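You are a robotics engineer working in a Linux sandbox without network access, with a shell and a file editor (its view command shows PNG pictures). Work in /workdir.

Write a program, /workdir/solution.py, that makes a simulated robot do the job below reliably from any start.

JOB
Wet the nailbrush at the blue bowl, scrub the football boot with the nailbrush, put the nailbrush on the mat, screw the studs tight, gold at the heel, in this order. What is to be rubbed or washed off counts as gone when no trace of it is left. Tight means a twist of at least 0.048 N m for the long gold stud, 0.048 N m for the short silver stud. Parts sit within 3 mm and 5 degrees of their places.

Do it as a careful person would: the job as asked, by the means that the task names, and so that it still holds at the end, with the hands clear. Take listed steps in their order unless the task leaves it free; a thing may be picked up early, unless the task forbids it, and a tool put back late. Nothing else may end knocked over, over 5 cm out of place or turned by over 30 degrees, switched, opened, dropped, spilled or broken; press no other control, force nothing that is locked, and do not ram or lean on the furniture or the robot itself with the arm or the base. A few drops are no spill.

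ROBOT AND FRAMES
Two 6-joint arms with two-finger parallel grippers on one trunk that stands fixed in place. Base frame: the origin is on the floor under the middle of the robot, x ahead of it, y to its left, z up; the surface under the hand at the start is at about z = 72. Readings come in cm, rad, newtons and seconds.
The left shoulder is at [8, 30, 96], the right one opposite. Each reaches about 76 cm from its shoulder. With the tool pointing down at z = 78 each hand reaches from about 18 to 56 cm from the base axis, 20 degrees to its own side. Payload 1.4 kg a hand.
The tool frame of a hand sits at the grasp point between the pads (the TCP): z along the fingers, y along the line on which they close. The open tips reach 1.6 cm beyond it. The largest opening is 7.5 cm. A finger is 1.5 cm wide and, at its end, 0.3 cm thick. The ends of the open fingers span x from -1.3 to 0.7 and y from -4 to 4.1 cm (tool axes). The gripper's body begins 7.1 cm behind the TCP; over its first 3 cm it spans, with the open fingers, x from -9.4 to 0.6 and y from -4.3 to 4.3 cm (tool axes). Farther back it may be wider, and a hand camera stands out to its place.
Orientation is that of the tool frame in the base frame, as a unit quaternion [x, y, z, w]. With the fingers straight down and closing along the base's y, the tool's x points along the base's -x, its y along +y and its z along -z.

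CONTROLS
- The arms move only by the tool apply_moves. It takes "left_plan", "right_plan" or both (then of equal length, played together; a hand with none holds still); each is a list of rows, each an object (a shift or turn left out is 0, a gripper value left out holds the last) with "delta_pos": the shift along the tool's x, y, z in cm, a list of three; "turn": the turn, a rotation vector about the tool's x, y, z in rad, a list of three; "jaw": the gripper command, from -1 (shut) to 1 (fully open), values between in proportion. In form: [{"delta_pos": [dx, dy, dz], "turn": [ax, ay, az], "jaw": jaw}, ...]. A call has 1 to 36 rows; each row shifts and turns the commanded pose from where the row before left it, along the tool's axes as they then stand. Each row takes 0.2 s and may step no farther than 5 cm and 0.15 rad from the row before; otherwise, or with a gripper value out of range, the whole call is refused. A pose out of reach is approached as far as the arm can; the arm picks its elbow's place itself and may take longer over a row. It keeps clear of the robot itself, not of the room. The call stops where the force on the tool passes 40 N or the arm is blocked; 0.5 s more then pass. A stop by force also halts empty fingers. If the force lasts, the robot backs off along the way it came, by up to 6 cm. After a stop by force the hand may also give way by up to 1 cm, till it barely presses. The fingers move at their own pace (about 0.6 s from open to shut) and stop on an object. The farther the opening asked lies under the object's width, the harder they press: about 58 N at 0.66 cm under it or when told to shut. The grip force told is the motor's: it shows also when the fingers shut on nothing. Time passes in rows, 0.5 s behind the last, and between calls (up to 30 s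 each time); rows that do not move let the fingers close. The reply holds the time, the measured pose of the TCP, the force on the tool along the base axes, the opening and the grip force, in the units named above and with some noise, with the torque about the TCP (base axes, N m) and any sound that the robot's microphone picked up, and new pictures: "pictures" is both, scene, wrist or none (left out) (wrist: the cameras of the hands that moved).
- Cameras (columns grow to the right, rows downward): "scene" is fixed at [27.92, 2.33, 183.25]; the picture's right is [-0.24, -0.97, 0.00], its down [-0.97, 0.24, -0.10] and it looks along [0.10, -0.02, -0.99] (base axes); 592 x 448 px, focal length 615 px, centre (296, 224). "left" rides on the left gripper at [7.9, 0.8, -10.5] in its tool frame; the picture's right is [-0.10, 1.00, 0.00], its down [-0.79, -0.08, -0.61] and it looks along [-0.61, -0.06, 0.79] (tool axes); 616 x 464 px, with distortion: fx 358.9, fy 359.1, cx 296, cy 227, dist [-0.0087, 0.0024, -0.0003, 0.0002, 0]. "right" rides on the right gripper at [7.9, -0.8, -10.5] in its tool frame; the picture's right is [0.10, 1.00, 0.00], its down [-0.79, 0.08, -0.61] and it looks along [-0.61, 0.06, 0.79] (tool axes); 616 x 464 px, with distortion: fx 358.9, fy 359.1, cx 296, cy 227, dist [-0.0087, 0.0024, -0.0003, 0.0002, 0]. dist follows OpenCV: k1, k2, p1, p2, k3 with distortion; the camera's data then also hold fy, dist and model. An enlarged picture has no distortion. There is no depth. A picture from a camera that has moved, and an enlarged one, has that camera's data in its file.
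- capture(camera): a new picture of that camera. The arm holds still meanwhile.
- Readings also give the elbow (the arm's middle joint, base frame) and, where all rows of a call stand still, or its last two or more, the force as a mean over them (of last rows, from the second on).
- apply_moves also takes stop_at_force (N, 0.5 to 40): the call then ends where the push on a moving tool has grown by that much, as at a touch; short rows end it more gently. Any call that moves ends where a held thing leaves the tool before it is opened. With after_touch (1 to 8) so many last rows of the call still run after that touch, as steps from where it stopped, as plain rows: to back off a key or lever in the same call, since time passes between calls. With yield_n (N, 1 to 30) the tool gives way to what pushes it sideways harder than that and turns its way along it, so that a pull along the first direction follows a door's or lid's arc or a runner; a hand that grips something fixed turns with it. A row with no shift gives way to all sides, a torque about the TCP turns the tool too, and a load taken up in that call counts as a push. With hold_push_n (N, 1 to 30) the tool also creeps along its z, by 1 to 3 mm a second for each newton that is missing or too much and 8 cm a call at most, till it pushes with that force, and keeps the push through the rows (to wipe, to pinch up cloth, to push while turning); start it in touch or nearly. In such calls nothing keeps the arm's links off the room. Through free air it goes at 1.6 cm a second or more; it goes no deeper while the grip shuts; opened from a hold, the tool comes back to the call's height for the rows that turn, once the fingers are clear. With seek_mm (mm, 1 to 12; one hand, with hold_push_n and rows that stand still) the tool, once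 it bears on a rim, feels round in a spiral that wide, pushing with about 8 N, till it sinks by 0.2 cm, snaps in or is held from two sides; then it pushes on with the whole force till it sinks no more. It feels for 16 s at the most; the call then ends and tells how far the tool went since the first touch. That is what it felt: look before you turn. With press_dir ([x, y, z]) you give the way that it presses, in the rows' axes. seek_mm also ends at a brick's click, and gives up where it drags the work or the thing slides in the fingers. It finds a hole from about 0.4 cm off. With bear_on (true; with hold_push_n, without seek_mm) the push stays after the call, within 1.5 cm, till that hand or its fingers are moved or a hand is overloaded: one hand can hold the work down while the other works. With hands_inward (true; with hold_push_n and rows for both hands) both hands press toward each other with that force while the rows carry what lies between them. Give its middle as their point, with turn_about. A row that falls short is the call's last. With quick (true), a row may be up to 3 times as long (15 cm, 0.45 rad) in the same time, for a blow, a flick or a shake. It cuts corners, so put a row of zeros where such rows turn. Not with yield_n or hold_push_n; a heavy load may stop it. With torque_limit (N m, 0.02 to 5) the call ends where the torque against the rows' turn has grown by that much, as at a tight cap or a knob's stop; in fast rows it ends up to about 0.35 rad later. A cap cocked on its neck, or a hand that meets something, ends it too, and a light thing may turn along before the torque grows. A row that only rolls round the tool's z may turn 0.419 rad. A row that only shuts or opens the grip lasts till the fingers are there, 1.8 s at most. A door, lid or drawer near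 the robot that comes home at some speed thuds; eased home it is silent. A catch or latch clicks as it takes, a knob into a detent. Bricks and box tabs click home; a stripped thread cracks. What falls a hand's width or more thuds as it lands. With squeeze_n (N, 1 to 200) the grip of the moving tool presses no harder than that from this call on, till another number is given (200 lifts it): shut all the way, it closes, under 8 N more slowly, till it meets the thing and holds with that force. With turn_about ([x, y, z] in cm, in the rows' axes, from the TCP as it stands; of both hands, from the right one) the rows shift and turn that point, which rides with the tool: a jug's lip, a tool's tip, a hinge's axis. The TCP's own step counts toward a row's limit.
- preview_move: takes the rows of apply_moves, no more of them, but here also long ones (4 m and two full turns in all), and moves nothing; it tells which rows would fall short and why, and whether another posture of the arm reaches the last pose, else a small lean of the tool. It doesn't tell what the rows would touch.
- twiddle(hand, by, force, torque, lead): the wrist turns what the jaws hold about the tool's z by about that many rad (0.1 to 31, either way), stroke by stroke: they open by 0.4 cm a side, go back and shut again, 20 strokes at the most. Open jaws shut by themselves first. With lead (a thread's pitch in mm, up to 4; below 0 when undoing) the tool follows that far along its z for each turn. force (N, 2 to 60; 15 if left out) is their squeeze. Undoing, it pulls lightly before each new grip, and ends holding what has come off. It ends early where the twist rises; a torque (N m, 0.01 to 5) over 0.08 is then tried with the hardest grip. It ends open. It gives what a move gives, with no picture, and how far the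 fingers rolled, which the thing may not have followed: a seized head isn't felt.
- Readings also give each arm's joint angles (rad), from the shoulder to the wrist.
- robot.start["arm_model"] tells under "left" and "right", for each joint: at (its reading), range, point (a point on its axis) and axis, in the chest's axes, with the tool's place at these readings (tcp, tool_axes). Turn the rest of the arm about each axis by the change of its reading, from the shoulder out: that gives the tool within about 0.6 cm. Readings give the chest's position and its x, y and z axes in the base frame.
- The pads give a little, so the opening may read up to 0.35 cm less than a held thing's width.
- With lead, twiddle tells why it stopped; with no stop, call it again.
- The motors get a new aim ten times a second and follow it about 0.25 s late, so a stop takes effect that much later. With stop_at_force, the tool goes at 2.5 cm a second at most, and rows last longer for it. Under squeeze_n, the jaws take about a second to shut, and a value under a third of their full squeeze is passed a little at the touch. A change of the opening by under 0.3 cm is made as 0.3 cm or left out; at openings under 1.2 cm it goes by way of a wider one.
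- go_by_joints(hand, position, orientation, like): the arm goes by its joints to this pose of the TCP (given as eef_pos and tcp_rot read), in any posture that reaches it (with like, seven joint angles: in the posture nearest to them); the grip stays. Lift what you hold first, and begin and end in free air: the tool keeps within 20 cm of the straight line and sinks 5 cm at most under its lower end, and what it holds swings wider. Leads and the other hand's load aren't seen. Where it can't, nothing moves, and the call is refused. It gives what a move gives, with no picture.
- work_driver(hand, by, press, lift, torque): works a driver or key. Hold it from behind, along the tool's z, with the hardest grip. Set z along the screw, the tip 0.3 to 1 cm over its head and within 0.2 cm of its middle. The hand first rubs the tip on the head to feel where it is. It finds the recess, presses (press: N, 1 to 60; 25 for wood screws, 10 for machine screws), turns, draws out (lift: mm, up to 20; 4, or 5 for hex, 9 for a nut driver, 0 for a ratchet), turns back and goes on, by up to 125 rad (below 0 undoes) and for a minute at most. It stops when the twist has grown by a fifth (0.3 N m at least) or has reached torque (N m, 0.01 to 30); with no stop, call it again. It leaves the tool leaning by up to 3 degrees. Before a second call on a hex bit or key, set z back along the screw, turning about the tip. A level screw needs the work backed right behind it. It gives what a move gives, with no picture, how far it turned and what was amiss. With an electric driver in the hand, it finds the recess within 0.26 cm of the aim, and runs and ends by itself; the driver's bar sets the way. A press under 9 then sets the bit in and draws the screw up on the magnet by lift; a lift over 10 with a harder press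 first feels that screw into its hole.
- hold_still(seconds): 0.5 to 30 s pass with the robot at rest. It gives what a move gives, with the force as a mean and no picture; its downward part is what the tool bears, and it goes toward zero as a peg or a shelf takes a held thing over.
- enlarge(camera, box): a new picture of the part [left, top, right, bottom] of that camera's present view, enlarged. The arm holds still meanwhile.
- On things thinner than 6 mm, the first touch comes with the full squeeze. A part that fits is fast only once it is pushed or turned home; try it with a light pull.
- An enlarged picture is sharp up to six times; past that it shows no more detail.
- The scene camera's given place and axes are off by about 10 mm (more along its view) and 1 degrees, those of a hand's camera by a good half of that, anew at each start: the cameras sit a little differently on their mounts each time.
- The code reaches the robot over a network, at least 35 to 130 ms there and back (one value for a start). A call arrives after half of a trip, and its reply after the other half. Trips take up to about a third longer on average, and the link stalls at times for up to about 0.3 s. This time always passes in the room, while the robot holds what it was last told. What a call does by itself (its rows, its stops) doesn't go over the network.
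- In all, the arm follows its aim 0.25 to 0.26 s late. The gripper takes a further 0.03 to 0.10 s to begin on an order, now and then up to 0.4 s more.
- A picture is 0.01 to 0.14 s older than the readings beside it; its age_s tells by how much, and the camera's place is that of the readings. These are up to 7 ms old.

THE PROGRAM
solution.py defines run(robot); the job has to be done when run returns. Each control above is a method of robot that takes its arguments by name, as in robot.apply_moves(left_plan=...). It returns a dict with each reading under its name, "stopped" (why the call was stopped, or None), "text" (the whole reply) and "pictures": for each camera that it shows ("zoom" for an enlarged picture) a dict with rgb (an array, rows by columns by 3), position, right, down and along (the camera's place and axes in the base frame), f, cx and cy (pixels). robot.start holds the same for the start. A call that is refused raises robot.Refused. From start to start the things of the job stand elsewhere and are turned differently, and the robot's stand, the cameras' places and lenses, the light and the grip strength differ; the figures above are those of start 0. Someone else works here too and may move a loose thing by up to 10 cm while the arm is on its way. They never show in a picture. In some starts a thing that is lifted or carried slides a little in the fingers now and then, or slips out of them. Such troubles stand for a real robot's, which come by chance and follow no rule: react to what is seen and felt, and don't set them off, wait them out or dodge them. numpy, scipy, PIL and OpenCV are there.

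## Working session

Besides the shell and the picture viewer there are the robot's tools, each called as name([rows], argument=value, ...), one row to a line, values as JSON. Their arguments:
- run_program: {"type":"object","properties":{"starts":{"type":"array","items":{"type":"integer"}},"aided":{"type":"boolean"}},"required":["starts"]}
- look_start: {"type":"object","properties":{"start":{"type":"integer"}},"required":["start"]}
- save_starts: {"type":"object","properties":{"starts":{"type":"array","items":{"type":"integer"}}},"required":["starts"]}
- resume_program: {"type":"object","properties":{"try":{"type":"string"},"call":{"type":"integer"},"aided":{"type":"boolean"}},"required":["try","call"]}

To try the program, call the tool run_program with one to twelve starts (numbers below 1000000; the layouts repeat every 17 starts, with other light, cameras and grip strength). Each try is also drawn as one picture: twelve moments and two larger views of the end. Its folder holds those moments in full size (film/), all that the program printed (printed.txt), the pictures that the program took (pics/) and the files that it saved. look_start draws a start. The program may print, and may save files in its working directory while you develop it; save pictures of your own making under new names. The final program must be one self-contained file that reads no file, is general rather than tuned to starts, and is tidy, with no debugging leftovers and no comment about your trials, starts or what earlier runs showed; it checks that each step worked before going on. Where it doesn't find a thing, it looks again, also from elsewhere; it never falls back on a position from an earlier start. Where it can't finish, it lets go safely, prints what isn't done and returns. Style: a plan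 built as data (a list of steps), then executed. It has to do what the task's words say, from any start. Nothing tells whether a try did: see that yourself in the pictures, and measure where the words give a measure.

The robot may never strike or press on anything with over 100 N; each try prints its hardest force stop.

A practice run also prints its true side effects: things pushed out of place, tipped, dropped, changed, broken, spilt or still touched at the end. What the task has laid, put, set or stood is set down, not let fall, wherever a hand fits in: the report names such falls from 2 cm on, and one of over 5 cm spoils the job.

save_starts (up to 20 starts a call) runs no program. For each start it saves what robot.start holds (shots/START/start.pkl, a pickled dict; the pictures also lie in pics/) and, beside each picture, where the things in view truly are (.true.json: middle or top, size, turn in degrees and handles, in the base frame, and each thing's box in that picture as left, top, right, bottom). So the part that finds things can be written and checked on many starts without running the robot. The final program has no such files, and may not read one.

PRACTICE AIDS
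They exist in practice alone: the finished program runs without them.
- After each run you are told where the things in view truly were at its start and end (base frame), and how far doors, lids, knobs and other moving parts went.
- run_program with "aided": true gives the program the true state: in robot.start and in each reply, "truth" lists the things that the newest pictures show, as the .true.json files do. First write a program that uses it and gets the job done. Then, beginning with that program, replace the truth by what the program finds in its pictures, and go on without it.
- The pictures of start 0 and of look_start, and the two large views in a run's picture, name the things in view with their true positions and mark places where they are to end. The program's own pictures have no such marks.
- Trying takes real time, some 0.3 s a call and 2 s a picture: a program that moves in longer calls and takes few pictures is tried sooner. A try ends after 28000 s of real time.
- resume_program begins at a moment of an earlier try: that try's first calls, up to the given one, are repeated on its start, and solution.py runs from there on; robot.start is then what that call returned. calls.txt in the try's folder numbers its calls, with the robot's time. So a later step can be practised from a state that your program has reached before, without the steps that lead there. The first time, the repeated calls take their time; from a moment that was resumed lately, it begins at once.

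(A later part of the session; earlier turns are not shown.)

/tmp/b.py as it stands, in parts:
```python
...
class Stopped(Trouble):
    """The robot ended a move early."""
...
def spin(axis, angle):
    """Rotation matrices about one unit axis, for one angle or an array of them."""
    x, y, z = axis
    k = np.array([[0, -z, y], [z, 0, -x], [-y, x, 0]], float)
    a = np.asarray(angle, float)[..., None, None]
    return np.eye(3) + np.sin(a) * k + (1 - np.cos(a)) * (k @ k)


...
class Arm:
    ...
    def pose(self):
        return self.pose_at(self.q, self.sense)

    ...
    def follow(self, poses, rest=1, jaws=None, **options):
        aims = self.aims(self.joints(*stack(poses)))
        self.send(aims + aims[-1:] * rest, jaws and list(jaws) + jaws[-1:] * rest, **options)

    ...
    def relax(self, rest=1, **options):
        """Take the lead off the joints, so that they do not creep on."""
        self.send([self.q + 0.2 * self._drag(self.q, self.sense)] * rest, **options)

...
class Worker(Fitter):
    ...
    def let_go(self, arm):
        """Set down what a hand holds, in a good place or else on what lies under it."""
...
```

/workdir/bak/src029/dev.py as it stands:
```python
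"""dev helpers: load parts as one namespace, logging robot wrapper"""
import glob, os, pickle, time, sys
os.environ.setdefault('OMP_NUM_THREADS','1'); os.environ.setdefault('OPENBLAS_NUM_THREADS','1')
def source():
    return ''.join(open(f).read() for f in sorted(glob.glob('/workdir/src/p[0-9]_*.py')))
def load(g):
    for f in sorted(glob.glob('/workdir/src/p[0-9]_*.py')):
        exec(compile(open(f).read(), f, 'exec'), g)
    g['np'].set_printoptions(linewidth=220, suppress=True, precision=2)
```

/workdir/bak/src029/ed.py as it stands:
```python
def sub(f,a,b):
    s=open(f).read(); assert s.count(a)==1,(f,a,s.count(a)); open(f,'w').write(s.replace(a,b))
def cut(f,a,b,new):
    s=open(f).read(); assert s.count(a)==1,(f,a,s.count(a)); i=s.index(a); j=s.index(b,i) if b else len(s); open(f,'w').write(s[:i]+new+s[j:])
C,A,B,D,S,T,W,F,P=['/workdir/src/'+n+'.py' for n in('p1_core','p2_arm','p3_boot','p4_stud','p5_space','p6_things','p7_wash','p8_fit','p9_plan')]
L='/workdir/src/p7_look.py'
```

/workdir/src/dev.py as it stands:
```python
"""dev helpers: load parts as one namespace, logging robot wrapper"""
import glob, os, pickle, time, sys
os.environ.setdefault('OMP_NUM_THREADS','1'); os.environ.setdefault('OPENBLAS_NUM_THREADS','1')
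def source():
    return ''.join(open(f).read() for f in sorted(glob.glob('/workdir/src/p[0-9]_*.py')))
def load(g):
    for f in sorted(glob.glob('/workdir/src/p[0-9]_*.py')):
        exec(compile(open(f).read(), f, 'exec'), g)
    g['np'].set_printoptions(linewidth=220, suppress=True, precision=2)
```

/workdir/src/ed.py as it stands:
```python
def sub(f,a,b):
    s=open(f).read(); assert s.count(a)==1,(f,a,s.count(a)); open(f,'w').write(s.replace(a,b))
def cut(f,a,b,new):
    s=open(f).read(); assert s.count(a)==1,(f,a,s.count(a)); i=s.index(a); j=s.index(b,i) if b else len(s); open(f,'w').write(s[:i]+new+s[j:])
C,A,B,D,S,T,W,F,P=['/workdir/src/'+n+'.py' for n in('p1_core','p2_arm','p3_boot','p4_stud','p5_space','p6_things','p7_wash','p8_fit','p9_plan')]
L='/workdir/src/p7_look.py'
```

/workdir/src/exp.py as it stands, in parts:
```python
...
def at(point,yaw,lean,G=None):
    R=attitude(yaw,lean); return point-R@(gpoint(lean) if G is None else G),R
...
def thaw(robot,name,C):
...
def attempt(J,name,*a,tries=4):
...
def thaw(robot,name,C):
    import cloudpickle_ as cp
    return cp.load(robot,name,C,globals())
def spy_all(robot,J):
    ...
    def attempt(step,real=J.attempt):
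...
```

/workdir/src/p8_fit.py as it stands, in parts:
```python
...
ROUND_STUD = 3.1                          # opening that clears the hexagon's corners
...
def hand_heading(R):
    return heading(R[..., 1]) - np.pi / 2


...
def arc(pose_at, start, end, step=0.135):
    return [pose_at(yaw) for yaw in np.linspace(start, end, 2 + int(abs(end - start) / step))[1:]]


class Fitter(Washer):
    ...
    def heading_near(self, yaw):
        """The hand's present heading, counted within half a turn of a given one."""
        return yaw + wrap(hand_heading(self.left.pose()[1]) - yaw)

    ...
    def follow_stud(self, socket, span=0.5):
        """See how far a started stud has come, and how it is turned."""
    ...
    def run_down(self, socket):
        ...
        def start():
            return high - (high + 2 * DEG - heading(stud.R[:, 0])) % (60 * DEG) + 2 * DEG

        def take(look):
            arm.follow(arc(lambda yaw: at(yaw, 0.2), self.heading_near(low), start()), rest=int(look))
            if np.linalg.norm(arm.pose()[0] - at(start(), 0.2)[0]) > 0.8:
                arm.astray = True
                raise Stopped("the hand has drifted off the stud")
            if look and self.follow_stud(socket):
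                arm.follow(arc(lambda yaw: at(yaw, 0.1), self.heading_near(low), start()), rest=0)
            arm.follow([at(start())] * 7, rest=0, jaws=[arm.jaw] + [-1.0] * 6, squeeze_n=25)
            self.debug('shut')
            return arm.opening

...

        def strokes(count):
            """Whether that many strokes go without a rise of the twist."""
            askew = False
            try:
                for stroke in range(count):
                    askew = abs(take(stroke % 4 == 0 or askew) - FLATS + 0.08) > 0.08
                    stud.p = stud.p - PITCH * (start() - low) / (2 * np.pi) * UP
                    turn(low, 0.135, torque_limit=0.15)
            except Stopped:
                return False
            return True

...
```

```bash
cd /workdir; sed -n '/run_down 4/,$p' runs/030_start119/log.txt | cut -c1-150 | sed -n '11,43p'; sed -n '/LYING options 1/,/start_thread/p' runs/030_start129/log.txt | cut -c1-200
```

```text
   see 52 s 0.46 mid [53.    0.27 87.27] t2 y-90 in [0.27 0.12 1.39] lean 52 | ver stud [52.6, 0.5, 87.3] y90.0 t0
    shut t269 at [52.99  0.31 87.09] yaw 29.8 open 1.60 grip 21.7 F [-0.01  1.46  0.82] M [0.05, 0.09, -0.06]  
    turned t276 at [52.98  0.2  86.94] yaw -92.9 open 1.60 grip 22.1 F [-8.4  1.1 -0.3] M [0.08, 0.06, 0.09]  
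   see 53 s 0.42 mid [53.    0.27 87.26] t2 y-76 in [0.17 0.25 1.28] lean 52 | ver stud [52.6, 0.5, 87.3] y-16.0 t0
    shut t287 at [52.85  0.35 87.06] yaw -16.1 open 1.61 grip 22.5 F [ 4.73 -3.77  0.05] M [0.21, 0.08, 0.05]  
    turned t290 at [52.96  0.45 86.92] yaw -91.9 open 1.61 grip 21.8 F [-8.5  1.9 -0.1] M [0.02, 0.09, 0.13]  
    shut t297 at [52.94  0.29 87.11] yaw 28.2 open 1.60 grip 22.4 F [-1.13  2.15  0.72] M [0.03, 0.09, -0.02]  
    turned t304 at [52.97  0.27 86.96] yaw -92.7 open 1.60 grip 23.2 F [-10.2   1.5  -0.2] M [0.15, 0.03, 0.08]  
   see 54 s 0.39 mid [52.96  0.34 87.2 ] t1 y-86 in [2.11 0.08 2.93] lean 50 | ver stud [52.6, 0.5, 87.2] y155.0 t0
   see 55 s 0.44 mid [53.02  0.27 87.27] t0 y-85 in [-0.09  0.11  1.49] lean 49 | ver stud [52.6, 0.5, 87.2] y155.0 t0
    shut t322 at [53.08  0.25 87.45] yaw -25.2 open 1.60 grip 20.7 F [-5.43  2.57  0.82] M [-0.07, 0.0, 0.0]  
    turned t326 at [52.98  0.19 87.33] yaw -92.2 open 1.61 grip 21.0 F [-8.6  1.   0.5] M [0.06, 0.05, 0.09]  
    shut t333 at [52.95  0.31 87.19] yaw 27.9 open 1.69 grip 21.0 F [-3.82  4.67 -0.02] M [-0.06, 0.03, -0.02]  
    turned t339 at [53.    0.33 87.02] yaw -92.4 open 1.61 grip 21.0 F [-10.5   0.8  -0.1] M [0.13, 0.06, 0.06]  
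   see 56 s 0.43 mid [52.97  0.38 87.11] t0 y-91 in [ 1.61 -0.22  2.57] lean 49 | ver stud [52.6, 0.5, 87.2] y-30.0 t0
   see 57 s 0.43 mid [53.    0.35 87.13] t2 y-91 in [0.25 0.24 1.3 ] lean 52 | ver stud [52.6, 0.5, 87.2] y-30.0 t0
    shut t357 at [52.99  0.34 87.02] yaw 29.1 open 1.60 grip 22.3 F [ 5.98 -6.44  0.42] M [-0.12, 0.13, 0.03]  
    turned t360 at [53.09  0.31 87.02] yaw 2.9 open 1.60 grip 22.7 F [ 4.74 -4.64 -0.1 ] M [-0.07, 0.06, 0.08]  
   see 58 s 0.45 mid [53.02  0.3  87.12] t1 y3 in [ 0.16 -0.08  1.31] lean 51 | ver stud [52.6, 0.5, 87.2] y-57.0 t0
    shut t366 at [52.97  0.26 87.14] yaw 3.2 open 1.60 grip 20.8 F [-3.3   3.9  -0.17] M [-0.05, -0.01, -0.1]  
    turned t370 at [52.99  0.25 87.01] yaw -92.5 open 1.61 grip 21.6 F [-8.7  1.9 -0.2] M [0.07, 0.07, 0.04]  
   see 59 s 0.41 mid [53.    0.38 87.1 ] t0 y-85 in [2.   0.01 2.73] lean 50 | ver stud [52.6, 0.5, 87.1] y-145.0 t0
   see 60 s 0.44 mid [53.01  0.31 87.12] t0 y-86 in [-0.05  0.01  1.54] lean 49 | ver stud [52.6, 0.5, 87.1] y-146.0 t0
    shut t389 at [52.87  0.38 87.16] yaw -26.4 open 1.60 grip 20.5 F [-6.37  3.16  0.68] M [-0.01, -0.04, 0.08]  
    turned t392 at [52.93  0.38 87.13] yaw -52.5 open 1.60 grip 20.4 F [-6.93  3.21  0.48] M [-0.02, -0.04, 0.08]  
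   see 61 s 0.46 mid [53.02  0.26 87.14] t0 y-52 in [ 0.27 -0.03  1.42] lean 50 | ver stud [52.6, 0.5, 87.1] y-172.0 t0
    shut t399 at [53.02  0.27 87.01] yaw 7.7 open 1.60 grip 21.7 F [-2.39  3.55  0.06] M [-0.03, -0.02, -0.04]  
    turned t405 at [53.    0.23 86.9 ] yaw -92.6 open 1.60 grip 22.5 F [-8.6  2.1 -1. ] M [0.06, -0.02, 0.08]  
   see 62 s 0.42 mid [52.98  0.37 87.08] t0 y-78 in [ 2.44 -0.05  3.19] lean 50 | ver stud [52.6, 0.5, 87.1] y102.0 t0
   see 63 s 0.43 mid [53.04  0.31 87.09] t0 y-78 in [ 0.08 -0.04  1.51] lean 49 | ver stud [52.6, 0.5, 87.1] y102.0 t0
    shut t424 at [52.89  0.29 87.  ] yaw -17.4 open 1.60 grip 20.7 F [-4.96  3.91  0.08] M [-0.07, -0.09, -0.04]  
    turned t427 at [52.96  0.34 86.95] yaw -44.4 open 1.60 grip 20.4 F [-6.03  2.48 -0.09] M [-0.06, -0.11, 0.12]  
   see 64 s 0.45 mid [53.04  0.26 87.12] t0 y-45 in [0.29 0.09 1.25] lean 49 | ver stud [52.6, 0.5, 87.1] y76.0 t0
LYING options 1
t74 #55 lay_stud
   see 14 s 0.42 mid [43.55 27.34 76.43] t91 y147 in [ 0.16 -0.    1.3 ] lean 51 | ver stud [44.4, 27.5, 76.4] y-34.0 t90
   take? s [-15.79  18.16 -12.52] t90 16.16 3.6 in [-0.   -0.13  1.2 ] lean 79 yaw 0
ROUGH 0.8 0.83
t88 #62 take_stud 3.6
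   exa 15 s 0.47 mid [43.33 27.58 73.71] t90 y146 in [-0.24  0.15  3.58] lean 80 | ver stud [44.3, 27.6, 73.7] y-34.0 t90
   take? s [-16.25  18.53 -12.64] t90 16.67 3.6 in [-0.   -0.13  1.2 ] lean 105 yaw 0
ROUGH 0.8 0.82
t94 #67 take_stud 3.6
   exa 16 s 0.37 mid [43.58 27.6  73.59] t90 y146 in [ 0.13 -0.25  3.66] lean 105 | ver stud [44.3, 27.6, 73.7] y-34.0 t90
   see 17 s 0.49 mid [43.61 27.44 73.68] t90 y145 in [-0.01 -0.17  1.15] lean 105 | ver stud [44.3, 27.6, 73.7] y-34.0 t90
   see 18 s 0.49 mid [43.62 27.49 73.69] t90 y145 in [-0.02 -0.13  1.15] lean 105 | ver stud [44.3, 27.6, 73.7] y-34.0 t90
    taken t112 at [43.43 27.68 73.45] yaw -0.2 open 1.92 grip 35.5 F [ 1.04 -0.23  0.71] M [-0.02, 0.1, 0.02]  
DONE rough t 113.7 cpu 20
FROZEN state03.pkl at call 83
   see 19 s 0.42 mid [43.6  27.59 76.36] t90 y146 in [-0.03 -0.13  1.15] lean 105 | ver stud [44.3, 27.6, 76.5] y-34.0 t90
   lay [-16.    18.   -12.65] t90
t114 #84 lay_stud
   see 20 s 0.40 mid [43.62 27.08 76.4 ] t90 y111 in [-0.04 -0.13  1.15] lean 105 | ver stud [44.3, 27.2, 76.5] y-69.0 t90
   take? s [-22.9   21.6  -13.54] t89 7.00 3.1 in [-0.15  0.    1.35] lean 69 yaw -64
   take? s [-12.27 -16.65 -12.57] t1 2.78 3.1 in [ 0.22 -0.    1.32] lean 51 yaw -60
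   take? s [ -8.76   2.13 -12.57] t0 2.86 3.1 in [ 0.22 -0.    1.32] lean 50 yaw -40
   take? s [-15.97  18.11 -12.64] t90 6.59 3.1 in [-0.15  0.    1.35] lean 65 yaw 22
t127 #91 take_stud 3.1
   exa 21 s 0.40 mid [47.79 -7.89 74.11] t1 y0 in [1.28 0.75 2.9 ] lean 48 | ver stud [48.3, -7.5, 73.9] y60.0 t0
   see 22 s 0.41 mid [47.68 -7.8  74.06] t1 y-0 in [ 0.6  -0.04  1.27] lean 52 | ver stud [48.3, -7.5, 73.9] y60.0 t0
   see 23 s 0.40 mid [47.71 -7.77 74.08] t1 y0 in [ 0.26 -0.02  1.33] lean 51 | ver stud [48.3, -7.5, 73.9] y60.0 t0
    taken t148 at [47.75 -7.76 74.1 ] yaw -60.3 open 1.60 grip 32.6 F [-0.53 -0.09  0.25] M [-0.02, -0.05, 0.01]  
   see 24 s 0.43 mid [47.74 -7.49 76.5 ] t2 y-1 in [0.24 0.   1.36] lean 53 | ver stud [48.2, -7.3, 76.4] y59.0 t1
t150 #111 start_thread 4
```

```bash
cd /workdir; sed -n 206,306p runs/029_start129/log.txt | grep -v "^   see" | cut -c1-125 | sed -n '1,12p;38,75p'; for d in runs/030_*; do echo $d $(sed -n '/run_down 4/,$p' $d/log.txt | grep -c "shut") $(sed -n '/run_down 4/,$p' $d/log.txt | grep -E "^   see" | awk -F'in \\[' '{split($2,a,"]"); n=split(a[1],b," "); if (b[3]>2.2) c++} END {print c}'); done
```

```text
t804 #441 run_down 5
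    shut t816 at [56.55  0.51 87.48] yaw -26.5 open 1.60 grip 21.6 F [-3.37  1.64  1.86] M [0.05, 0.06, 0.02]  
    turned t819 at [56.56  0.48 87.48] yaw -53.2 open 1.60 grip 21.5 F [-6.28  1.6  -0.44] M [0.1, 0.05, 0.08]  
    shut t826 at [56.69  0.59 87.64] yaw 7.2 open 1.60 grip 21.7 F [-2.68  2.61  0.5 ] M [-0.08, 0.0, 0.04]  
    turned t831 at [56.63  0.32 87.53] yaw -89.9 open 1.60 grip 22.1 F [-9.7  0.3  0.3] M [0.05, 0.12, 0.09]  
    shut t838 at [56.44  0.4  87.25] yaw 30.3 open 1.72 grip 21.0 F [ 1.81 -2.15  2.71] M [-0.07, 0.11, -0.02]  
    turned t844 at [56.64  0.61 87.18] yaw -89.7 open 1.60 grip 20.5 F [-10.8   1.8  -1.7] M [0.06, 0.1, 0.07]  
    shut t854 at [56.65  0.51 87.39] yaw -20.5 open 1.64 grip 20.9 F [ 3.86 -2.63  0.08] M [-0.04, -0.07, 0.05]  
    turned t857 at [56.66  0.33 87.39] yaw -89.7 open 1.60 grip 22.1 F [-9.2  0.3  0.9] M [0.02, 0.09, 0.08]  
    shut t865 at [56.49  0.52 87.27] yaw 30.6 open 1.76 grip 21.0 F [ 7.14 -6.89  0.05] M [0.03, 0.0, 0.0]  
    turned t869 at [56.62  0.7  87.18] yaw -89.2 open 1.60 grip 20.8 F [-9.6  1.4  0. ] M [0.11, 0.08, 0.05]  
    shut t879 at [56.71  0.57 87.18] yaw -21.9 open 1.60 grip 21.5 F [ 2.8  -2.    0.34] M [0.03, 0.0, 0.06]  
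    shut t1045 at [56.51  0.51 87.31] yaw 30.4 open 1.60 grip 21.4 F [ 2.32 -3.17  3.14] M [-0.05, 0.13, 0.01]  
    turned t1050 at [56.64  0.58 87.16] yaw -89.6 open 1.60 grip 22.2 F [-8.6 -0.1 -3.1] M [0.08, 0.07, 0.05]  
    shut t1057 at [56.61  0.54 87.12] yaw 30.8 open 1.60 grip 22.0 F [ 3.63 -3.81  2.63] M [-0.03, 0.11, -0.03]  
    turned t1063 at [56.68  0.48 87.05] yaw -89.7 open 1.60 grip 21.6 F [-5.7 -0.1 -0.7] M [0.08, 0.07, 0.07]  
    shut t1073 at [56.82  0.46 87.4 ] yaw -19.3 open 1.60 grip 21.5 F [ 5.1  -3.94 -0.13] M [0.01, 0.04, 0.02]  
    turned t1076 at [56.87  0.1  87.68] yaw -89.8 open 1.60 grip 21.9 F [-9.4  1.4  0.5] M [0.04, 0.09, 0.06]  
    shut t1084 at [56.68  0.84 88.77] yaw 31.1 open 0.00 grip 12.5 F [-3.35  4.16 -1.45] M [0.02, -0.07, 0.01]  
    turned t1088 at [57.74  0.61 87.56] yaw -89.5 open 0.00 grip 12.6 F [-9.3  1.7 -1.4] M [0.04, -0.01, 0.02]  
    shut t1098 at [56.7   0.69 87.38] yaw -7.1 open 1.60 grip 21.6 F [ 5.14 -3.29 -0.12] M [0.07, 0.01, 0.04]  
    ! 573 apply_moves stopped in row 11 (left hand): the torque grew by the amount asked; the commanded pose is now the measu
    shut t1115 at [56.55  0.56 87.78] yaw -5.2 open 1.60 grip 21.5 F [-1.07 -0.05  2.72] M [-0.02, 0.09, -0.01]  
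    ! 585 apply_moves stopped in row 11 (left hand): the held thing left the tool; the commanded pose is now the measured one
TROUBLE Stopped('stopped in row 11 (left hand): the held thing left the tool; the commanded pose is now the measured one') ['
PRINT screw a silver stud tight in the near toe socket: stopped in row 11 (left hand): the held thing left the tool; the comm
t1121 #588 run_down 5
    shut t1134 at [56.72  0.58 87.83] yaw -4.6 open 1.60 grip 22.0 F [-3.34  3.15  1.11] M [0.05, 0.04, -0.07]  
    ! 598 apply_moves stopped in row 10 (left hand): the held thing left the tool; the commanded pose is now the measured one
TROUBLE Stopped('stopped in row 10 (left hand): the held thing left the tool; the commanded pose is now the measured one') ['
PRINT screw a silver stud tight in the near toe socket: stopped in row 10 (left hand): the held thing left the tool; the comm
t1140 #601 run_down 5
    shut t1152 at [56.7   0.58 87.8 ] yaw -4.4 open 1.60 grip 21.9 F [-0.38  0.59  2.06] M [0.04, 0.07, -0.09]  
    ! 611 apply_moves stopped in row 11 (left hand): the held thing left the tool; the commanded pose is now the measured one
TROUBLE Stopped('stopped in row 11 (left hand): the held thing left the tool; the commanded pose is now the measured one') ['
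PRINT screw a silver stud tight in the near toe socket: stopped in row 11 (left hand): the held thing left the tool; the comm
t1158 #614 run_down 5
    shut t1171 at [56.67  0.61 87.59] yaw -4.4 open 1.60 grip 22.3 F [ 3.8  -1.95 -0.1 ] M [-0.03, 0.03, -0.05]  
    turned t1174 at [56.92  0.39 87.68] yaw -30.4 open 1.72 grip 22.9 F [ 6.27 -5.13  0.24] M [-0.08, 0.06, 0.33]  
DONE screw a silver stud tight in the near toe socket t 1176.5 cpu 56
FROZEN state09.pkl at call 626
   take? s [ -8.44   2.33 -12.57] t0 2.25 3.1 in [0.22 0.   1.32] lean 50 yaw 20
   take? s [-22.68  21.78 -13.53] t88 6.96 3.1 in [-0.15 -0.    1.35] lean 63 yaw -64
t1176 #626 take_stud 3.1
   exa 102 s 0.50 mid [50.88 11.32 73.94] t0 y20 in [ 1.75 -0.39  2.91] lean 49 | ver stud [51.7, 11.3, 73.9] y140.0 t0
    taken t1198 at [50.9  11.39 74.12] yaw 18.3 open 1.60 grip 33.5 F [-0.97  0.92 -0.02] M [-0.06, -0.03, -0.04]  
runs/030_start1 22 5
runs/030_start119 23 7
runs/030_start12 23 4
runs/030_start128 35 2
runs/030_start129 35 2
runs/030_start14 35 2
runs/030_start15 20 2
runs/030_start4 35 2
runs/030_start6 20 6
runs/030_start8 21 5
```

```bash
cd /workdir; grep FROZEN runs/030_start119/log.txt; cat > /tmp/e3.py <<'EOF'
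exec(open('/workdir/src/ed.py').read())
sub(F,"""            if np.linalg.norm(arm.pose()[0] - at(start(), 0.2)[0]) > 0.8:
""","""            self.debug('back %s aim-q %s' % (arm.pose()[0] - at(start(), 0.2)[0], (arm.aim - arm.q) / DEG))
            if np.linalg.norm(arm.pose()[0] - at(start(), 0.2)[0]) > 0.8:
""")
EOF
python3 /tmp/e3.py; cp solution.py /tmp/rough_test.py; cat > solution.py <<'EOF'
import sys; sys.path.insert(0,'/workdir/src')
import dev,pickle,time; dev.load(globals()); exec(open('/workdir/src/exp.py').read())
@guard
def run(robot):
    J=thaw(robot,'/workdir/runs/030_start119/state06.pkl',Worker); spy_all(robot,J)
    J.attempt(Step('down',J.run_down,(4,),1))
EOF
```

```text
FROZEN state01.pkl at call 5
FROZEN state02.pkl at call 27
FROZEN state03.pkl at call 47
FROZEN state04.pkl at call 114
FROZEN state05.pkl at call 134
FROZEN state06.pkl at call 157
FROZEN state07.pkl at call 331
FROZEN state08.pkl at call 332
```

resume_program(try="030_start119", call=157, aided=true)

```text
start 119: the program ran to its end; ended at 572 s after 169 calls; force stops 0; side effects: none; picture: runs/031_start119/film.png
truly, at the start (base frame, cm): nailbrush middle [37.1, -24.2, 74.1], turned 94.0 degrees; blue bowl middle [54.9, -23.9, 74.5], turned -18.0 degrees; football boot middle [50.0, 9.0, 82.0], turned -90.0 degrees; mat top [36.5, -25.0, 72.3], turned -90.0 degrees; long gold stud middle [40.4, 15.7, 74.1], turned -122.0 degrees; long gold stud middle [28.1, 5.3, 72.8], turned 9.0 degrees; short silver stud middle [35.8, 26.9, 73.9], turned 66.0 degrees; short silver stud middle [37.5, 11.5, 74.3], turned -39.0 degrees; short silver stud middle [41.5, 4.5, 73.9], turned 89.0 degrees; short silver stud middle [42.5, -9.2, 73.9], turned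 153.0 degrees; iron shoe last middle [50.0, 9.0, 79.0], turned -90.0 degrees; small green work board middle [45.0, 9.0, 72.9], turned -90.0 degrees; leaflet middle [80.9, 43.5, 85.3], turned -90.0 degrees
truly, at the end (base frame, cm): nailbrush middle [37.1, -24.2, 74.1], turned 94.0 degrees; blue bowl middle [54.9, -23.9, 74.5], turned -18.0 degrees; football boot middle [50.1, 9.0, 82.0], turned -90.0 degrees; mat top [36.5, -25.0, 72.3], turned -90.0 degrees; long gold stud middle [52.1, 18.7, 87.5], turned 166.0 degrees; long gold stud middle [28.1, 5.3, 72.8], turned 9.0 degrees; short silver stud middle [52.6, 0.5, 86.9], turned -121.0 degrees; short silver stud middle [37.5, 11.5, 74.3], turned -39.0 degrees; short silver stud middle [41.5, 4.5, 73.9], turned 89.0 degrees; short silver stud middle [42.5, -9.2, 73.9], turned 153.0 degrees; iron shoe last middle [50.0, 9.0, 79.0], turned -90.0 degrees; small green work board middle [45.0, 9.0, 72.9], turned -90.0 degrees; leaflet middle [80.9, -1.5, 85.3], turned -90.0 degrees
```

```bash
cd /workdir; grep -E "back |TROUBLE|^    !" runs/031_start119/log.txt | sed -E 's/ at \[[^]]*\]//; s/open.*//' | cut -c1-150 | head -34
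```

```text
    back [-0.09  0.09 -0.26] aim-q [-0.23  1.37 -1.39  0.    0.8   0.5 ] t225 yaw 27.9 
    back [ 0.16 -0.24 -0.06] aim-q [ 0.36  1.36 -1.03  1.66  1.28  1.71] t239 yaw 26.9 
    back [ 0.4  -0.14 -0.05] aim-q [ 0.59  1.56 -1.55  2.74  1.36  2.67] t253 yaw 26.7 
    back [ 0.27 -0.17 -0.17] aim-q [ 0.41  0.75 -0.19  1.04  1.02  1.71] t267 yaw 26.4 
    back [ 0.17 -0.16 -0.15] aim-q [ 0.43  1.29 -1.07  1.64  1.3   1.82] t281 yaw 26.7 
    back [ 0.66 -0.32 -0.08] aim-q [ 0.64  1.42 -1.57  3.92  1.48  3.87] t294 yaw 25.8 
    back [ 0.8  -0.27  0.14] aim-q [ 0.81  1.27 -0.78  3.39  1.63  4.08] t308 yaw 25.8 
    back [-0.29  0.01 -0.16] aim-q [-0.36  1.37  0.44 -1.    0.59 -0.73] t317 yaw -24.5 
    back [ 0.1  -0.01 -0.14] aim-q [ 0.47  1.86 -2.17  2.28  1.2   1.71] t329 yaw 27.2 
    back [ 0.41 -0.24 -0.02] aim-q [ 0.51  1.21 -0.83  2.26  1.31  2.64] t344 yaw 25.8 
    back [ 0.08 -0.21 -0.14] aim-q [ 0.33  1.34 -1.11  1.45  1.27  1.36] t357 yaw 27.1 
    back [ 0.09  0.1  -0.28] aim-q [ 0.54  1.79 -2.3   2.22  1.16  1.37] t371 yaw 27.1 
    back [-0.02 -0.08 -0.28] aim-q [ 0.24  1.76 -2.37  2.4   0.86  1.64] t385 yaw 26.7 
    back [-0.11 -0.11 -0.12] aim-q [ 0.2   0.02  0.75 -0.96  0.95  0.33] t407 yaw 28.0 
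    back [ 0.21 -0.18 -0.1 ] aim-q [ 0.42  1.41 -1.27  1.94  1.23  1.78] t420 yaw 26.9 
    back [ 0.12 -0.23 -0.26] aim-q [ 0.31  1.03 -0.82  1.42  1.16  1.53] t434 yaw 26.7 
    back [ 0.78 -0.33  0.05] aim-q [ 0.7   1.35 -1.26  3.9   1.44  3.77] t448 yaw 25.3 
    back [-0.08 -0.03 -0.15] aim-q [ 0.31 -0.8   1.04 -1.12  0.99  0.4 ] t456 yaw 27.8 
    back [-0.01 -0.05 -0.1 ] aim-q [-0.24 -1.48 -1.04  0.81  0.94  0.56] t465 yaw 0.4 
    back [ 0.64 -0.36  0.1 ] aim-q [ 0.58  1.47 -1.28  3.57  1.41  3.69] t478 yaw 25.7 
    back [ 0.68 -0.3   0.1 ] aim-q [ 0.57  1.36 -1.21  3.55  1.09  3.68] t492 yaw 25.1 
    back [ 0.2  -0.21 -0.06] aim-q [ 0.38  1.15 -0.64  1.34  1.18  1.62] t506 yaw 26.8 
    back [ 0.02 -0.33  0.02] aim-q [ 0.2   1.42 -0.89  1.25  1.31  1.5 ] t520 yaw 26.6 
    ! 135 apply_moves stopped in row 3 (left hand): the torque grew by the amount asked; the commanded pose is now the measured one stopped in row 3 (
    back [ 0.15  0.   -0.19] aim-q [ 0.25 -1.97  1.   -0.49  0.19 -0.88] t535 yaw 22.7 
    back [ 0.25 -0.15  0.19] aim-q [-0.22 -1.6  -0.43  0.8   0.76  0.91] t544 yaw -4.3 
    ! 154 apply_moves stopped in row 9 (left hand): the torque grew by the amount asked; the commanded pose is now the measured one stopped in row 9 (
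    back [-0.02 -0.   -0.03] aim-q [ 0.35  1.26  0.86 -0.92  0.93  0.65] t562 yaw -0.9 
```

```bash
cd /workdir; cat > /tmp/e4.py <<'EOF'
exec(open('/workdir/src/ed.py').read())
cut(F,"        def take(look):","        def strokes(count):","""        def let_go():
            stud.R = spin(UP, hand_heading(arm.pose()[1]))
            arm.jaw = 2 * ROUND_STUD / FULL_OPENING - 1
            arm.relax(2)

        def take(look):
            arm.follow(arc(lambda yaw: at(yaw, 0.2), self.heading_near(low), start()), rest=2 * look)
            if look and self.follow_stud(socket):
                arm.follow(arc(lambda yaw: at(yaw, 0.1), self.heading_near(low), start()), rest=0)
            arm.follow([at(start())] * 7, rest=0, jaws=[arm.jaw] + [-1.0] * 6, squeeze_n=25)
            self.debug('shut %s' % (arm.pose()[0] - at(start())[0]))
            if np.linalg.norm(arm.pose()[0] - at(start())[0]) > 0.8:
                let_go()
                arm.astray = True
                raise Stopped("the hand has drifted off the stud")
            return arm.opening

        def turn(end, step, **options):
            try:
                arm.follow(arc(at, start(), end, step), **options)
                self.debug('turned')
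                return arm.opening
            finally:
                let_go()

""")
EOF
python3 /tmp/e4.py; sed -n '/def run_down/,/def screw_in/p' src/p8_fit.py; cat src/p3_boot.py src/p6_things.py
```

```text
    def run_down(self, socket):
        """Turn a started stud stroke by stroke till it stands so fast that it forces the jaws apart."""
        arm, stud, seat = self.left, self.screwed[socket], self.seats[socket]
        swings = [(lean, *self.swing(seat, lambda yaw: leaning(seat + 0.6 * UP, yaw, lean), (stud,)))
                  for lean in np.array([50, 45, 40, 35, 53]) * DEG]
        lean, low, high = max(swings, key=lambda s: round(s[2] - s[1], 1))
        if high - low < 62 * DEG:
            raise Trouble("the hand has no room to turn the stud")
        ends = arm.joints(*stack([leaning(seat + 0.6 * UP, yaw, lean) for yaw in (low, high)]))
        if high - low < 120 * DEG or arm.chain.margin(ends).min() < 0.06:
            low, high = (low + high) / 2 - 30 * DEG, min(high, (low + high) / 2 + 45 * DEG)

        def at(yaw, up=0.0):
            return leaning(np.r_[stud.p[:2], max(stud.middle[2], seat[2] + 0.6) + up], yaw, lean)

        def start():
            return high - (high + 2 * DEG - heading(stud.R[:, 0])) % (60 * DEG) + 2 * DEG

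        def let_go():
            stud.R = spin(UP, hand_heading(arm.pose()[1]))
            arm.jaw = 2 * ROUND_STUD / FULL_OPENING - 1
            arm.relax(2)

        def take(look):
            arm.follow(arc(lambda yaw: at(yaw, 0.2), self.heading_near(low), start()), rest=2 * look)
            if look and self.follow_stud(socket):
                arm.follow(arc(lambda yaw: at(yaw, 0.1), self.heading_near(low), start()), rest=0)
            arm.follow([at(start())] * 7, rest=0, jaws=[arm.jaw] + [-1.0] * 6, squeeze_n=25)
            self.debug('shut %s' % (arm.pose()[0] - at(start())[0]))
            if np.linalg.norm(arm.pose()[0] - at(start())[0]) > 0.8:
                let_go()
                arm.astray = True
                raise Stopped("the hand has drifted off the stud")
            return arm.opening

        def turn(end, step, **options):
            try:
                arm.follow(arc(at, start(), end, step), **options)
                self.debug('turned')
                return arm.opening
            finally:
                let_go()

        def strokes(count):
            """Whether that many strokes go without a rise of the twist."""
            askew = False
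            try:
                for stroke in range(count):
                    askew = abs(take(stroke % 4 == 0 or askew) - FLATS + 0.08) > 0.08
                    stud.p = stud.p - PITCH * (start() - low) / (2 * np.pi) * UP
                    turn(low, 0.135, torque_limit=0.15)
            except Stopped:
                return False
            return True

        seated, spun = None, False
        for turns in (6.5, 2, 2, 6.5, 2, 2):
            self.scene.travel(arm, self.above(at(start()), 2.6))
            arm.resync()
            if not self.follow_stud(socket, 0.9):
                arm.line(self.above(at(low + 10 * DEG), 2.6))
                if not self.follow_stud(socket, 0.9):
                    del self.screwed[socket]
                    self.scene.searched = False
                    raise Trouble("the stud does not stand in its socket")
            seated = seated or max(seat[2] + 0.25, stud.p[2] - 0.25)
            if spun and stud.p[2] > seated + 0.1:
                del self.screwed[socket]
                raise Trouble("the stud turns without going down")
            arm.line(self.above(at(start()), 2.6))
            arm.line(at(start(), 0.2), step=0.7)
            if stud.p[2] < seated:
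                shut = take(True)
                if turn(start() - 27 * DEG, 0.05, rest=2) > shut + 0.1 and shut > FLATS - 0.2:
                    self.tight.add(socket)
                    return arm.rise(3, step=0.7)
            spun = strokes(round(turns * 6 / (np.degrees(high - low) // 60))) and turns > 6
            arm.back_off()
        raise Trouble("the stud does not get tight")

    def screw_in(self, socket):


# ---------------------------------------------------------------- the boot on its board

# Sizes of the workpiece, from the middle of the sole; y runs toward the heel.
SOCKETS = np.array([[2.01, 9.57, 0], [-2.07, 9.57, 0], [3.32, -2.88, 0],
                    [-2.94, -2.88, 0], [2.50, -8.55, 0], [-2.97, -8.55, 0]])
RACK, BOARD, TABLE = -12.6, -13.5, -14.4
RACK_HOLES = np.array([[-12.5, y, RACK] for y in np.arange(-12.5, 13, 5)])


def dark_spots(view, scale):
    """Middles of small black holes in a light surface that shows `scale` pixels to the cm."""
    shrink = min(1.0, 22 / scale)
    value = cv2.GaussianBlur(view.rgb.astype(np.float32), (0, 0), 0.6 / shrink).max(2)
    value = cv2.resize(value, None, fx=shrink, fy=shrink, interpolation=cv2.INTER_LINEAR)
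    light = cv2.morphologyEx(value, cv2.MORPH_CLOSE, cv2.getStructuringElement(cv2.MORPH_ELLIPSE, (25, 25)))
    _, labels, stats, _ = cv2.connectedComponentsWithStats(((value < 0.45 * light) & (light > 110)).astype(np.uint8))
    spots = []
    for i, (x, y, w, h, area) in enumerate(stats):
        if not (4 <= area <= 400 and view.inside(np.array([[x, y], [x + w, y + h]]), 5).all()):
            continue
        box = np.s_[y - 4:y + h + 4, x - 4:x + w + 4]
        blob = (labels[box] == i).astype(np.uint8)
        near, far = cv2.dilate(blob, np.ones((5, 5))), cv2.dilate(blob, np.ones((7, 7)))
        rim = value[box][far > near]
        if rim.min() > 90 and rim.std() < 0.13 * rim.mean() and value[box].min() < 0.8 * rim.min():
            weight = np.clip((0.9 - value[box] / np.median(rim)) / 0.5, 0, 1) * near
            spots.append(np.array(ndimage.center_of_mass(weight + 1e-6 * blob)[::-1]) + (x - 4, y - 4))
    return (np.array(spots).reshape(-1, 2) + 0.5) / shrink - 0.5


def camera_fit(view, points, slopes):
    """Camera pose that fits landmarks best, and the largest miss in pixels."""
    def miss(x):
        d = (points - view.p - x[:3]) @ (from_vector(x[3:]) @ view.R)
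        return np.r_[(d[:, :2] / d[:, 2:] - slopes).ravel() * view.focal[0], x[:3] * 0.03, x[3:]]

    fit = least_squares(miss, np.zeros(6), method="lm")
    return (view.p + fit.x[:3], from_vector(fit.x[3:]) @ view.R), abs(fit.fun[:-6]).max()


def match_pattern(pattern, found, fits):
    """Lay a flat pattern on found points; `fits(factor, shift)` says which layings are allowed."""
    model, spots = pattern @ [1, 1j], found @ [1, 1j]
    best = (np.inf, None)
    for (i, j), (a, b) in itertools.product(itertools.combinations(range(len(model)), 2),
                                            itertools.permutations(range(len(spots)), 2)):
        factor = (spots[a] - spots[b]) / (model[i] - model[j])
        laid = spots[a] + factor * (model - model[i])
        if fits(factor, (laid - model).mean()):
            gaps = abs(laid[:, None] - spots)
            cost = np.minimum(gaps.min(1), 0.9).sum()
            if cost < best[0]:
                best = cost, np.where(gaps.min(1) < 0.9, gaps.argmin(1), -1)
    return best[1]


def finger_tips(arm):
    """Both open fingertips in the hand camera; the fingers are what stayed dark in every picture."""
    fine = cv2.resize(arm.brightest.astype(np.float32), None, fx=4, fy=4, interpolation=cv2.INTER_CUBIC)
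    arm.lens.p, arm.lens.R = arm.camera()
    middle = 4 * arm.lens.pixels(TIP)[0]
    tips = []
    for side in (-1, 1):
        u, v = (4 * arm.lens.pixels(TIP + [0, side * FULL_OPENING / 2, 0])).astype(int)
        part = fine[v - 160:v + 280]
        labels = cv2.connectedComponents((part < (np.percentile(part[:, u - 200:u + 200], 70) + 50) / 2).astype(np.uint8))[1]
        root = labels[-1, u - 200:u + 200]
        if not root.any():
            return None
        rows, columns = np.nonzero(labels == np.bincount(root[root > 0]).argmax())
        height = np.where(side * (columns - middle) > 0, rows + side * 0.25 * columns, np.inf)
        top = height < height.min() + 12
        if not (150 < top.sum() < 520 and rows[top].min() > 0):
            return None
        tips.append((np.array([columns[top].mean(), rows[top].mean() + v - 160]) + 0.5) / 4 - 0.5)
    return arm.lens.slopes(np.array(tips))


class Boot:
    """The boot, sole up, with the board and the stud rack that it is mounted with."""

    def __init__(self, middle, yaw):
        self.stand(middle, yaw)
        self.free = [True] * len(SOCKETS)

    def stand(self, middle, yaw):
        self.p, self.R, self.yaw = np.array(middle, float), spin(UP, yaw), yaw
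        self.sockets = self.world(SOCKETS)
        self.holes = self.world(RACK_HOLES)

    def world(self, points):
        return self.p + np.asarray(points, float) @ self.R.T

    def local(self, points):
        return (points - self.p) @ self.R

    def sight(self, arm, view):
        """Note the sockets and rack holes in a wrist picture as landmarks for the arm's calibration."""
        spots = dark_spots(view, view.scale(self.p))
        if len(spots) < 4:
            return False
        slopes, sockets = view.slopes(spots), self.sockets[self.free]
        marks = np.vstack([sockets, self.holes])
        guess, fine = copy.copy(view), view.focal[0] / arm.lens.focal[0]
        if len(arm.sightings) < 3:
            size = np.linalg.norm(self.p - view.p)
            near = np.argsort(np.linalg.norm(spots - view.pixels(self.p), axis=1))[:16]
            pairs = match_pattern(view.slopes(view.pixels(sockets)) * size, slopes[near] * size,
                                  lambda factor, shift: abs(factor - 1) < 0.22 and abs(shift) < 7)
            if pairs is None or (pairs >= 0).sum() < 5:
                return False
            (guess.p, guess.R), miss = camera_fit(view, sockets[pairs >= 0], slopes[near][pairs[pairs >= 0]])
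            if miss > 1.0 * fine:
                return False
        gaps = np.linalg.norm(guess.pixels(marks)[:, None] - spots, axis=2)
        used = np.nonzero(gaps.min(1) < 13 * fine)[0]
        while len(used) >= 4:
            seen = slopes[gaps.argmin(1)[used]]
            (guess.p, guess.R), miss = camera_fit(view, marks[used], seen)
            if miss < 0.7 * fine:
                arm.sightings.append((arm.q, arm.sense, marks[used], seen, 0.15 / arm.lens.focal[0]))
                return True
            used = np.delete(used, np.linalg.norm(guess.slopes(guess.pixels(marks[used])) - seen, axis=1).argmax())
        return False


# ---------------------------------------------------------------- finding the boot, the bowl, the brush and the mat

BRUSH = np.array([10.5, 3.8, 3.7])
BACK, ROUNDING = 1.8, 0.35                # of the brush's red back
BRISTLES = np.array([9.4, 2.6])
BOWL_RIM, BOWL_HEIGHT = (6.35, 6.85), 5.0
MAT, MAT_HEIGHT = np.array([17.0, 10.0]), 0.3
TABLE_HEIGHT = 72.0                       # as the robot's description gives it


class Brush(Body):
    """p is the middle of the back's top face, x runs along it, the bristles point down z."""

    CENTRE = np.array([0, 0, -BACK / 2])

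    @property
    def foot(self):
        return self.p - BRUSH[2] * self.axis

    def solid(self, pad=0.0):
        return block((self.p, self.R), -BRUSH * [0.5, 0.5, 1] - pad, BRUSH * [0.5, 0.5, 0] + pad)

    def spheres(self):
        centres = np.array(list(itertools.product(np.linspace(-4.4, 4.4, 5), (-1.1, 1.1), (-0.9, -2.8))))
        return np.c_[self.p + centres @ self.R.T, np.full(len(centres), 0.9)]


def corners(low, high):
    return np.array(list(itertools.product(*zip(low, high))), float)


BACK_HULL = np.array([corner * (np.r_[BRUSH[:2], BACK] / 2 - ROUNDING + ROUNDING * unit(out)) + Brush.CENTRE
                      for corner in corners([-1] * 3, [1] * 3) for out in corners([0] * 3, [1] * 3)[1:]])
BRISTLE_HULL = corners([*-BRISTLES / 2, -BRUSH[2]], [*BRISTLES / 2, -BACK])


def red_parts(view):
    return colour_classes(cv2.GaussianBlur(view.rgb.astype(np.float32), (0, 0), 0.7))["red"].astype(np.float32)


class Silhouette:
    """The red of a picture round a place, for fitting the brush to; further `solids` may hide parts of it."""

    BLURS = (0.6, 0.2)

    def __init__(self, view, place, solids=(), radius=9.0):
        self.view, self.depth = view, max((place - view.p) @ view.R[:, 2], 5.0)
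        step = max(1, int(0.22 * view.focal[0] / self.depth))
        self.grain = step * self.depth / view.focal[0]
        columns, rows = view.size // step
        red = red_parts(view)[:rows * step, :columns * step].reshape(rows, step, columns, step).mean((1, 3))
        pixels = (np.stack(np.meshgrid(np.arange(columns), np.arange(rows)), -1) + 0.5) * step - 0.5
        points = view.p + view.rays(pixels) * np.linalg.norm(place - view.p)
        known = np.linalg.norm(points - place, axis=2) < radius
        known[known] = view.shows(points[known], solids) | (red[known] > 0.9)
        self.at = view.slopes(pixels[known]) * self.depth
        self.red = {blur: ndimage.gaussian_filter(red * known, blur / self.grain)[known]
                    / ndimage.gaussian_filter(1.0 * known, blur / self.grain)[known] for blur in self.BLURS}

    def outside(self, hull, brush):
        """How far (cm) each sample lies outside the outline of a convex part of a brush."""
        d = (brush.p + hull @ brush.R.T - self.view.p) @ self.view.R
        xy = d[:, :2] / np.maximum(d[:, 2:], 0.5) * self.depth
        xy = xy[cv2.convexHull(xy.astype(np.float32), returnPoints=False)[:, 0]]
        normals = unit((np.roll(xy, -1, 0) - xy)[:, ::-1] * [1, -1])
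        return (normals @ self.at.T - (xy * normals).sum(1, keepdims=True)).max(0)

    def expected(self, brush, blur):
        """The red that a brush would show, and the samples near its back."""
        back = self.outside(BACK_HULL, brush)
        red = ndtr(-back / blur)
        if (self.view.p - brush.p) @ brush.axis < -BACK:
            red -= ndtr(-np.maximum(back, self.outside(BRISTLE_HULL, brush)) / blur)
        return red, back < 1.5

    def overlap(self, brush, blur):
        red, near = self.expected(brush, blur)
        return np.minimum(red, self.red[blur])[near].sum() / (np.maximum(red, self.red[blur])[near].sum() + 0.5 / self.grain ** 2)


def fit_brush(guess, silhouettes, doubt, pivot=None, blurs=Silhouette.BLURS):
    """Move the brush's model onto the red in pictures; `doubt` is the guess's, in cm and rad about its own axes."""
    pivot, doubt = guess.middle if pivot is None else pivot, np.array(doubt, float)
    free = np.eye(6)[doubt > 0] * doubt

    def moved(x):
        shift, turn = (x @ free).reshape(2, 3) @ guess.R.T
        R = from_vector(turn)
        return guess.placed(pivot + shift + R @ (guess.p - pivot), R @ guess.R)

    def misfit(x, blur):
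        brush = moved(x)
        return np.concatenate([(s.expected(brush, blur)[0] - s.red[blur]) * s.grain / 0.15 for s in silhouettes] + [x])

    x = np.zeros(len(free))
    for blur in blurs:
        x = least_squares(misfit, x, args=(blur,), max_nfev=14, xtol=1e-3, ftol=1e-3).x
    brush = moved(x)
    brush.score = np.mean([s.overlap(brush, blurs[-1]) for s in silhouettes])
    return brush


def any_brush(silhouettes, middle):
    """The brush near a point that several pictures show, however it lies."""
    rough, doubt = [], (2, 2, 2, 0.5, 0.5, 0.5)
    for roll, pitch in itertools.product(np.arange(4) * np.pi / 2, (0, -0.7, 0.7)):
        turns = spin(UP, np.arange(12) * np.pi / 12) @ spin((0, 1, 0), pitch) @ spin((1, 0, 0), roll)
        starts = [Brush(middle - R @ Brush.CENTRE, R) for R in (*turns, *(spin(UP, np.pi) @ turns))]
        start = max(starts, key=lambda brush: sum(s.overlap(brush, 0.6) for s in silhouettes))
        rough.append(fit_brush(start, silhouettes, doubt, blurs=(0.6,)))
    rough = sorted(rough, key=lambda brush: -brush.score)[:5]
    return max((fit_brush(brush, silhouettes, doubt, blurs=(0.2,)) for brush in rough), key=lambda brush: brush.score)


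def lying_level(brush):
    """A brush laid on the face that is nearest to the ground, and which of its axes is then upright."""
    upright = abs(brush.R[2]) == abs(brush.R[2]).max()
    R = Rotation.align_vectors([UP * np.sign(brush.R[2] @ upright)], [brush.R @ upright])[0].as_matrix() @ brush.R
    return brush.placed(brush.middle - R @ brush.CENTRE, R), upright


def red_spot(view, scene, near, radius):
    """Where the largest red patch near a place on the table lies, or None."""
    _, _, stats, middles = cv2.connectedComponentsWithStats(red_parts(view).astype(np.uint8))
    spots = []
    for pixels, middle in zip(stats[1:, 4], middles[1:]):
        if pixels > 40 and view.rays(middle)[2] < -0.2:
            place = view.on_plane(middle, scene.boot.p[2] + 2.5)
            if view.p[2] < place[2] or sole_distance(*scene.boot.local(place)[:2]) > 1:
                place = view.on_plane(middle, scene.table + 2.5)
            area = pixels / view.scale(place) ** 2
            if 4 < area < 120 and box_distance(scene.boot.local(place), *TABLE_AREA) < 7 and np.linalg.norm((place - near)[:2]) < radius:
                spots.append((area, place))
    return max(spots, key=lambda spot: spot[0], default=(0, None))[1]


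def bowl_colours(view, bowl):
    """Whether the far side of a bowl's rim has blue inside and none outside."""
    around = level(heading(bowl.p - view.p) + np.linspace(-1.5, 1.5, 30))
    points = bowl.p + np.array([5.9 * around - 0.7 * UP, 7.7 * around])
    inside, outside = colour_classes(view.colours(points, 0.2))["blue"][:, view.shows(points[0]) & view.shows(points[1])]
    return (inside & ~outside).sum() >= 0.5 * len(inside)


def sole_distance(x, y):
    """Distance from the outline of the sole, below zero inside."""
    along = np.clip(y, -10.1, 9.6)
    return np.hypot(x, y - along) - np.interp(along, [-10.1, -6.5, -3, 3, 9.6], [3.7, 5.2, 4.95, 4.1, 3.9])


def rectangle(size):
    return lambda x, y: np.maximum(abs(x) - size[0] / 2, abs(y) - size[1] / 2)


def colour_classes(rgb):
    red, green, blue = np.moveaxis(rgb + 6, -1, 0)
    value, least = rgb.max(-1), rgb.min(-1)
    bright = np.percentile(value, 90)
    reddish, bluish = np.log(red / green), np.log(blue / green)
    classes = {"red": (reddish + 0.8 * bluish > 0.31) & (bluish + 0.17 * reddish < 0.125),
               "blue": (blue > 1.2 * red) & (blue > 1.05 * green),
               "green": (green > 1.13 * red) & (green > blue),
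               "white": (least > 0.72 * value) & (value > 0.62 * bright),
               "dark": (least > 0.6 * value) & (value < 0.5 * bright)}
    classes["dark or red"] = classes["dark"] | classes["red"]
    classes["water"] = classes["blue"] | classes["white"]
    return {**classes, **{"not " + name: ~found for name, found in classes.items()}}


# A thing's height over the table, its outline, its symmetry, and the colours at distances from that outline.
LOOKS = {
    "boot": (-TABLE, sole_distance, 360, [("white", -2, -0.3), ("not white", 0.7, 2.5), ("green", 2, 12, 0.15)]),
    "bowl": (BOWL_HEIGHT, lambda x, y: np.hypot(x, y) - 6.6, 1,
             [("water", -9, -0.6, 0.6), ("blue", -2.2, -0.6, 0.5), ("white", -0.25, 0.25, 0.7), ("not water", 0.8, 2.5)]),
    "brush": (BRUSH[2] - 0.4, rectangle(BRUSH), 180, [("red", -9, -0.2), ("not red", 0.7, 2.5)]),
    "mat": (MAT_HEIGHT, rectangle(MAT), 180, [("dark or red", -9, -0.2), ("not dark", 0.3, 2.0)]),
}


def spot(view, name, floor, middle, half, grain=0.4):
    """Score, place and yaw of the best match for a thing's look, within `half` cm of a place on a floor."""
    height, outline, symmetry, bands = LOOKS[name]

    def sheet(reach):
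        steps = np.arange(-int(reach / grain), int(reach / grain) + 1) * grain
        return np.stack(np.meshgrid(steps, steps, [0], indexing="ij"), -1)[:, :, 0]

    points = sheet(half + 10) + [middle[0], middle[1], floor + height]
    known = cv2.erode(view.shows(points.reshape(-1, 3)).reshape(points.shape[:2]).astype(np.float32), np.ones((3, 3)))
    classes = colour_classes(view.colours(points, grain))
    window, best = sheet(14 + max(band[2] for band in bands) if name == "boot" else 12), (0.0, None, 0.0)
    for yaw in np.arange(-symmetry // 2, symmetry // 2, 6) * DEG:
        distance = outline(*np.moveaxis(window @ spin(UP, yaw), -1, 0)[:2])
        score = (abs(points - middle)[..., :2].max(-1) <= half).astype(float)
        for colour, near, far, *enough in bands:
            band = ((distance > near) & (distance < far)).astype(np.float32)
            seen, right = (cv2.filter2D(layer, -1, band / band.sum(), borderType=cv2.BORDER_CONSTANT)
                           for layer in (known, known * classes[colour]))
            score *= np.clip(right / (0.85 * seen + 0.15) / (enough or [1])[0], 0, 1)
        if score.max() > best[0]:
            best = score.max(), points[np.unravel_index(score.argmax(), score.shape)], yaw
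    return best
```

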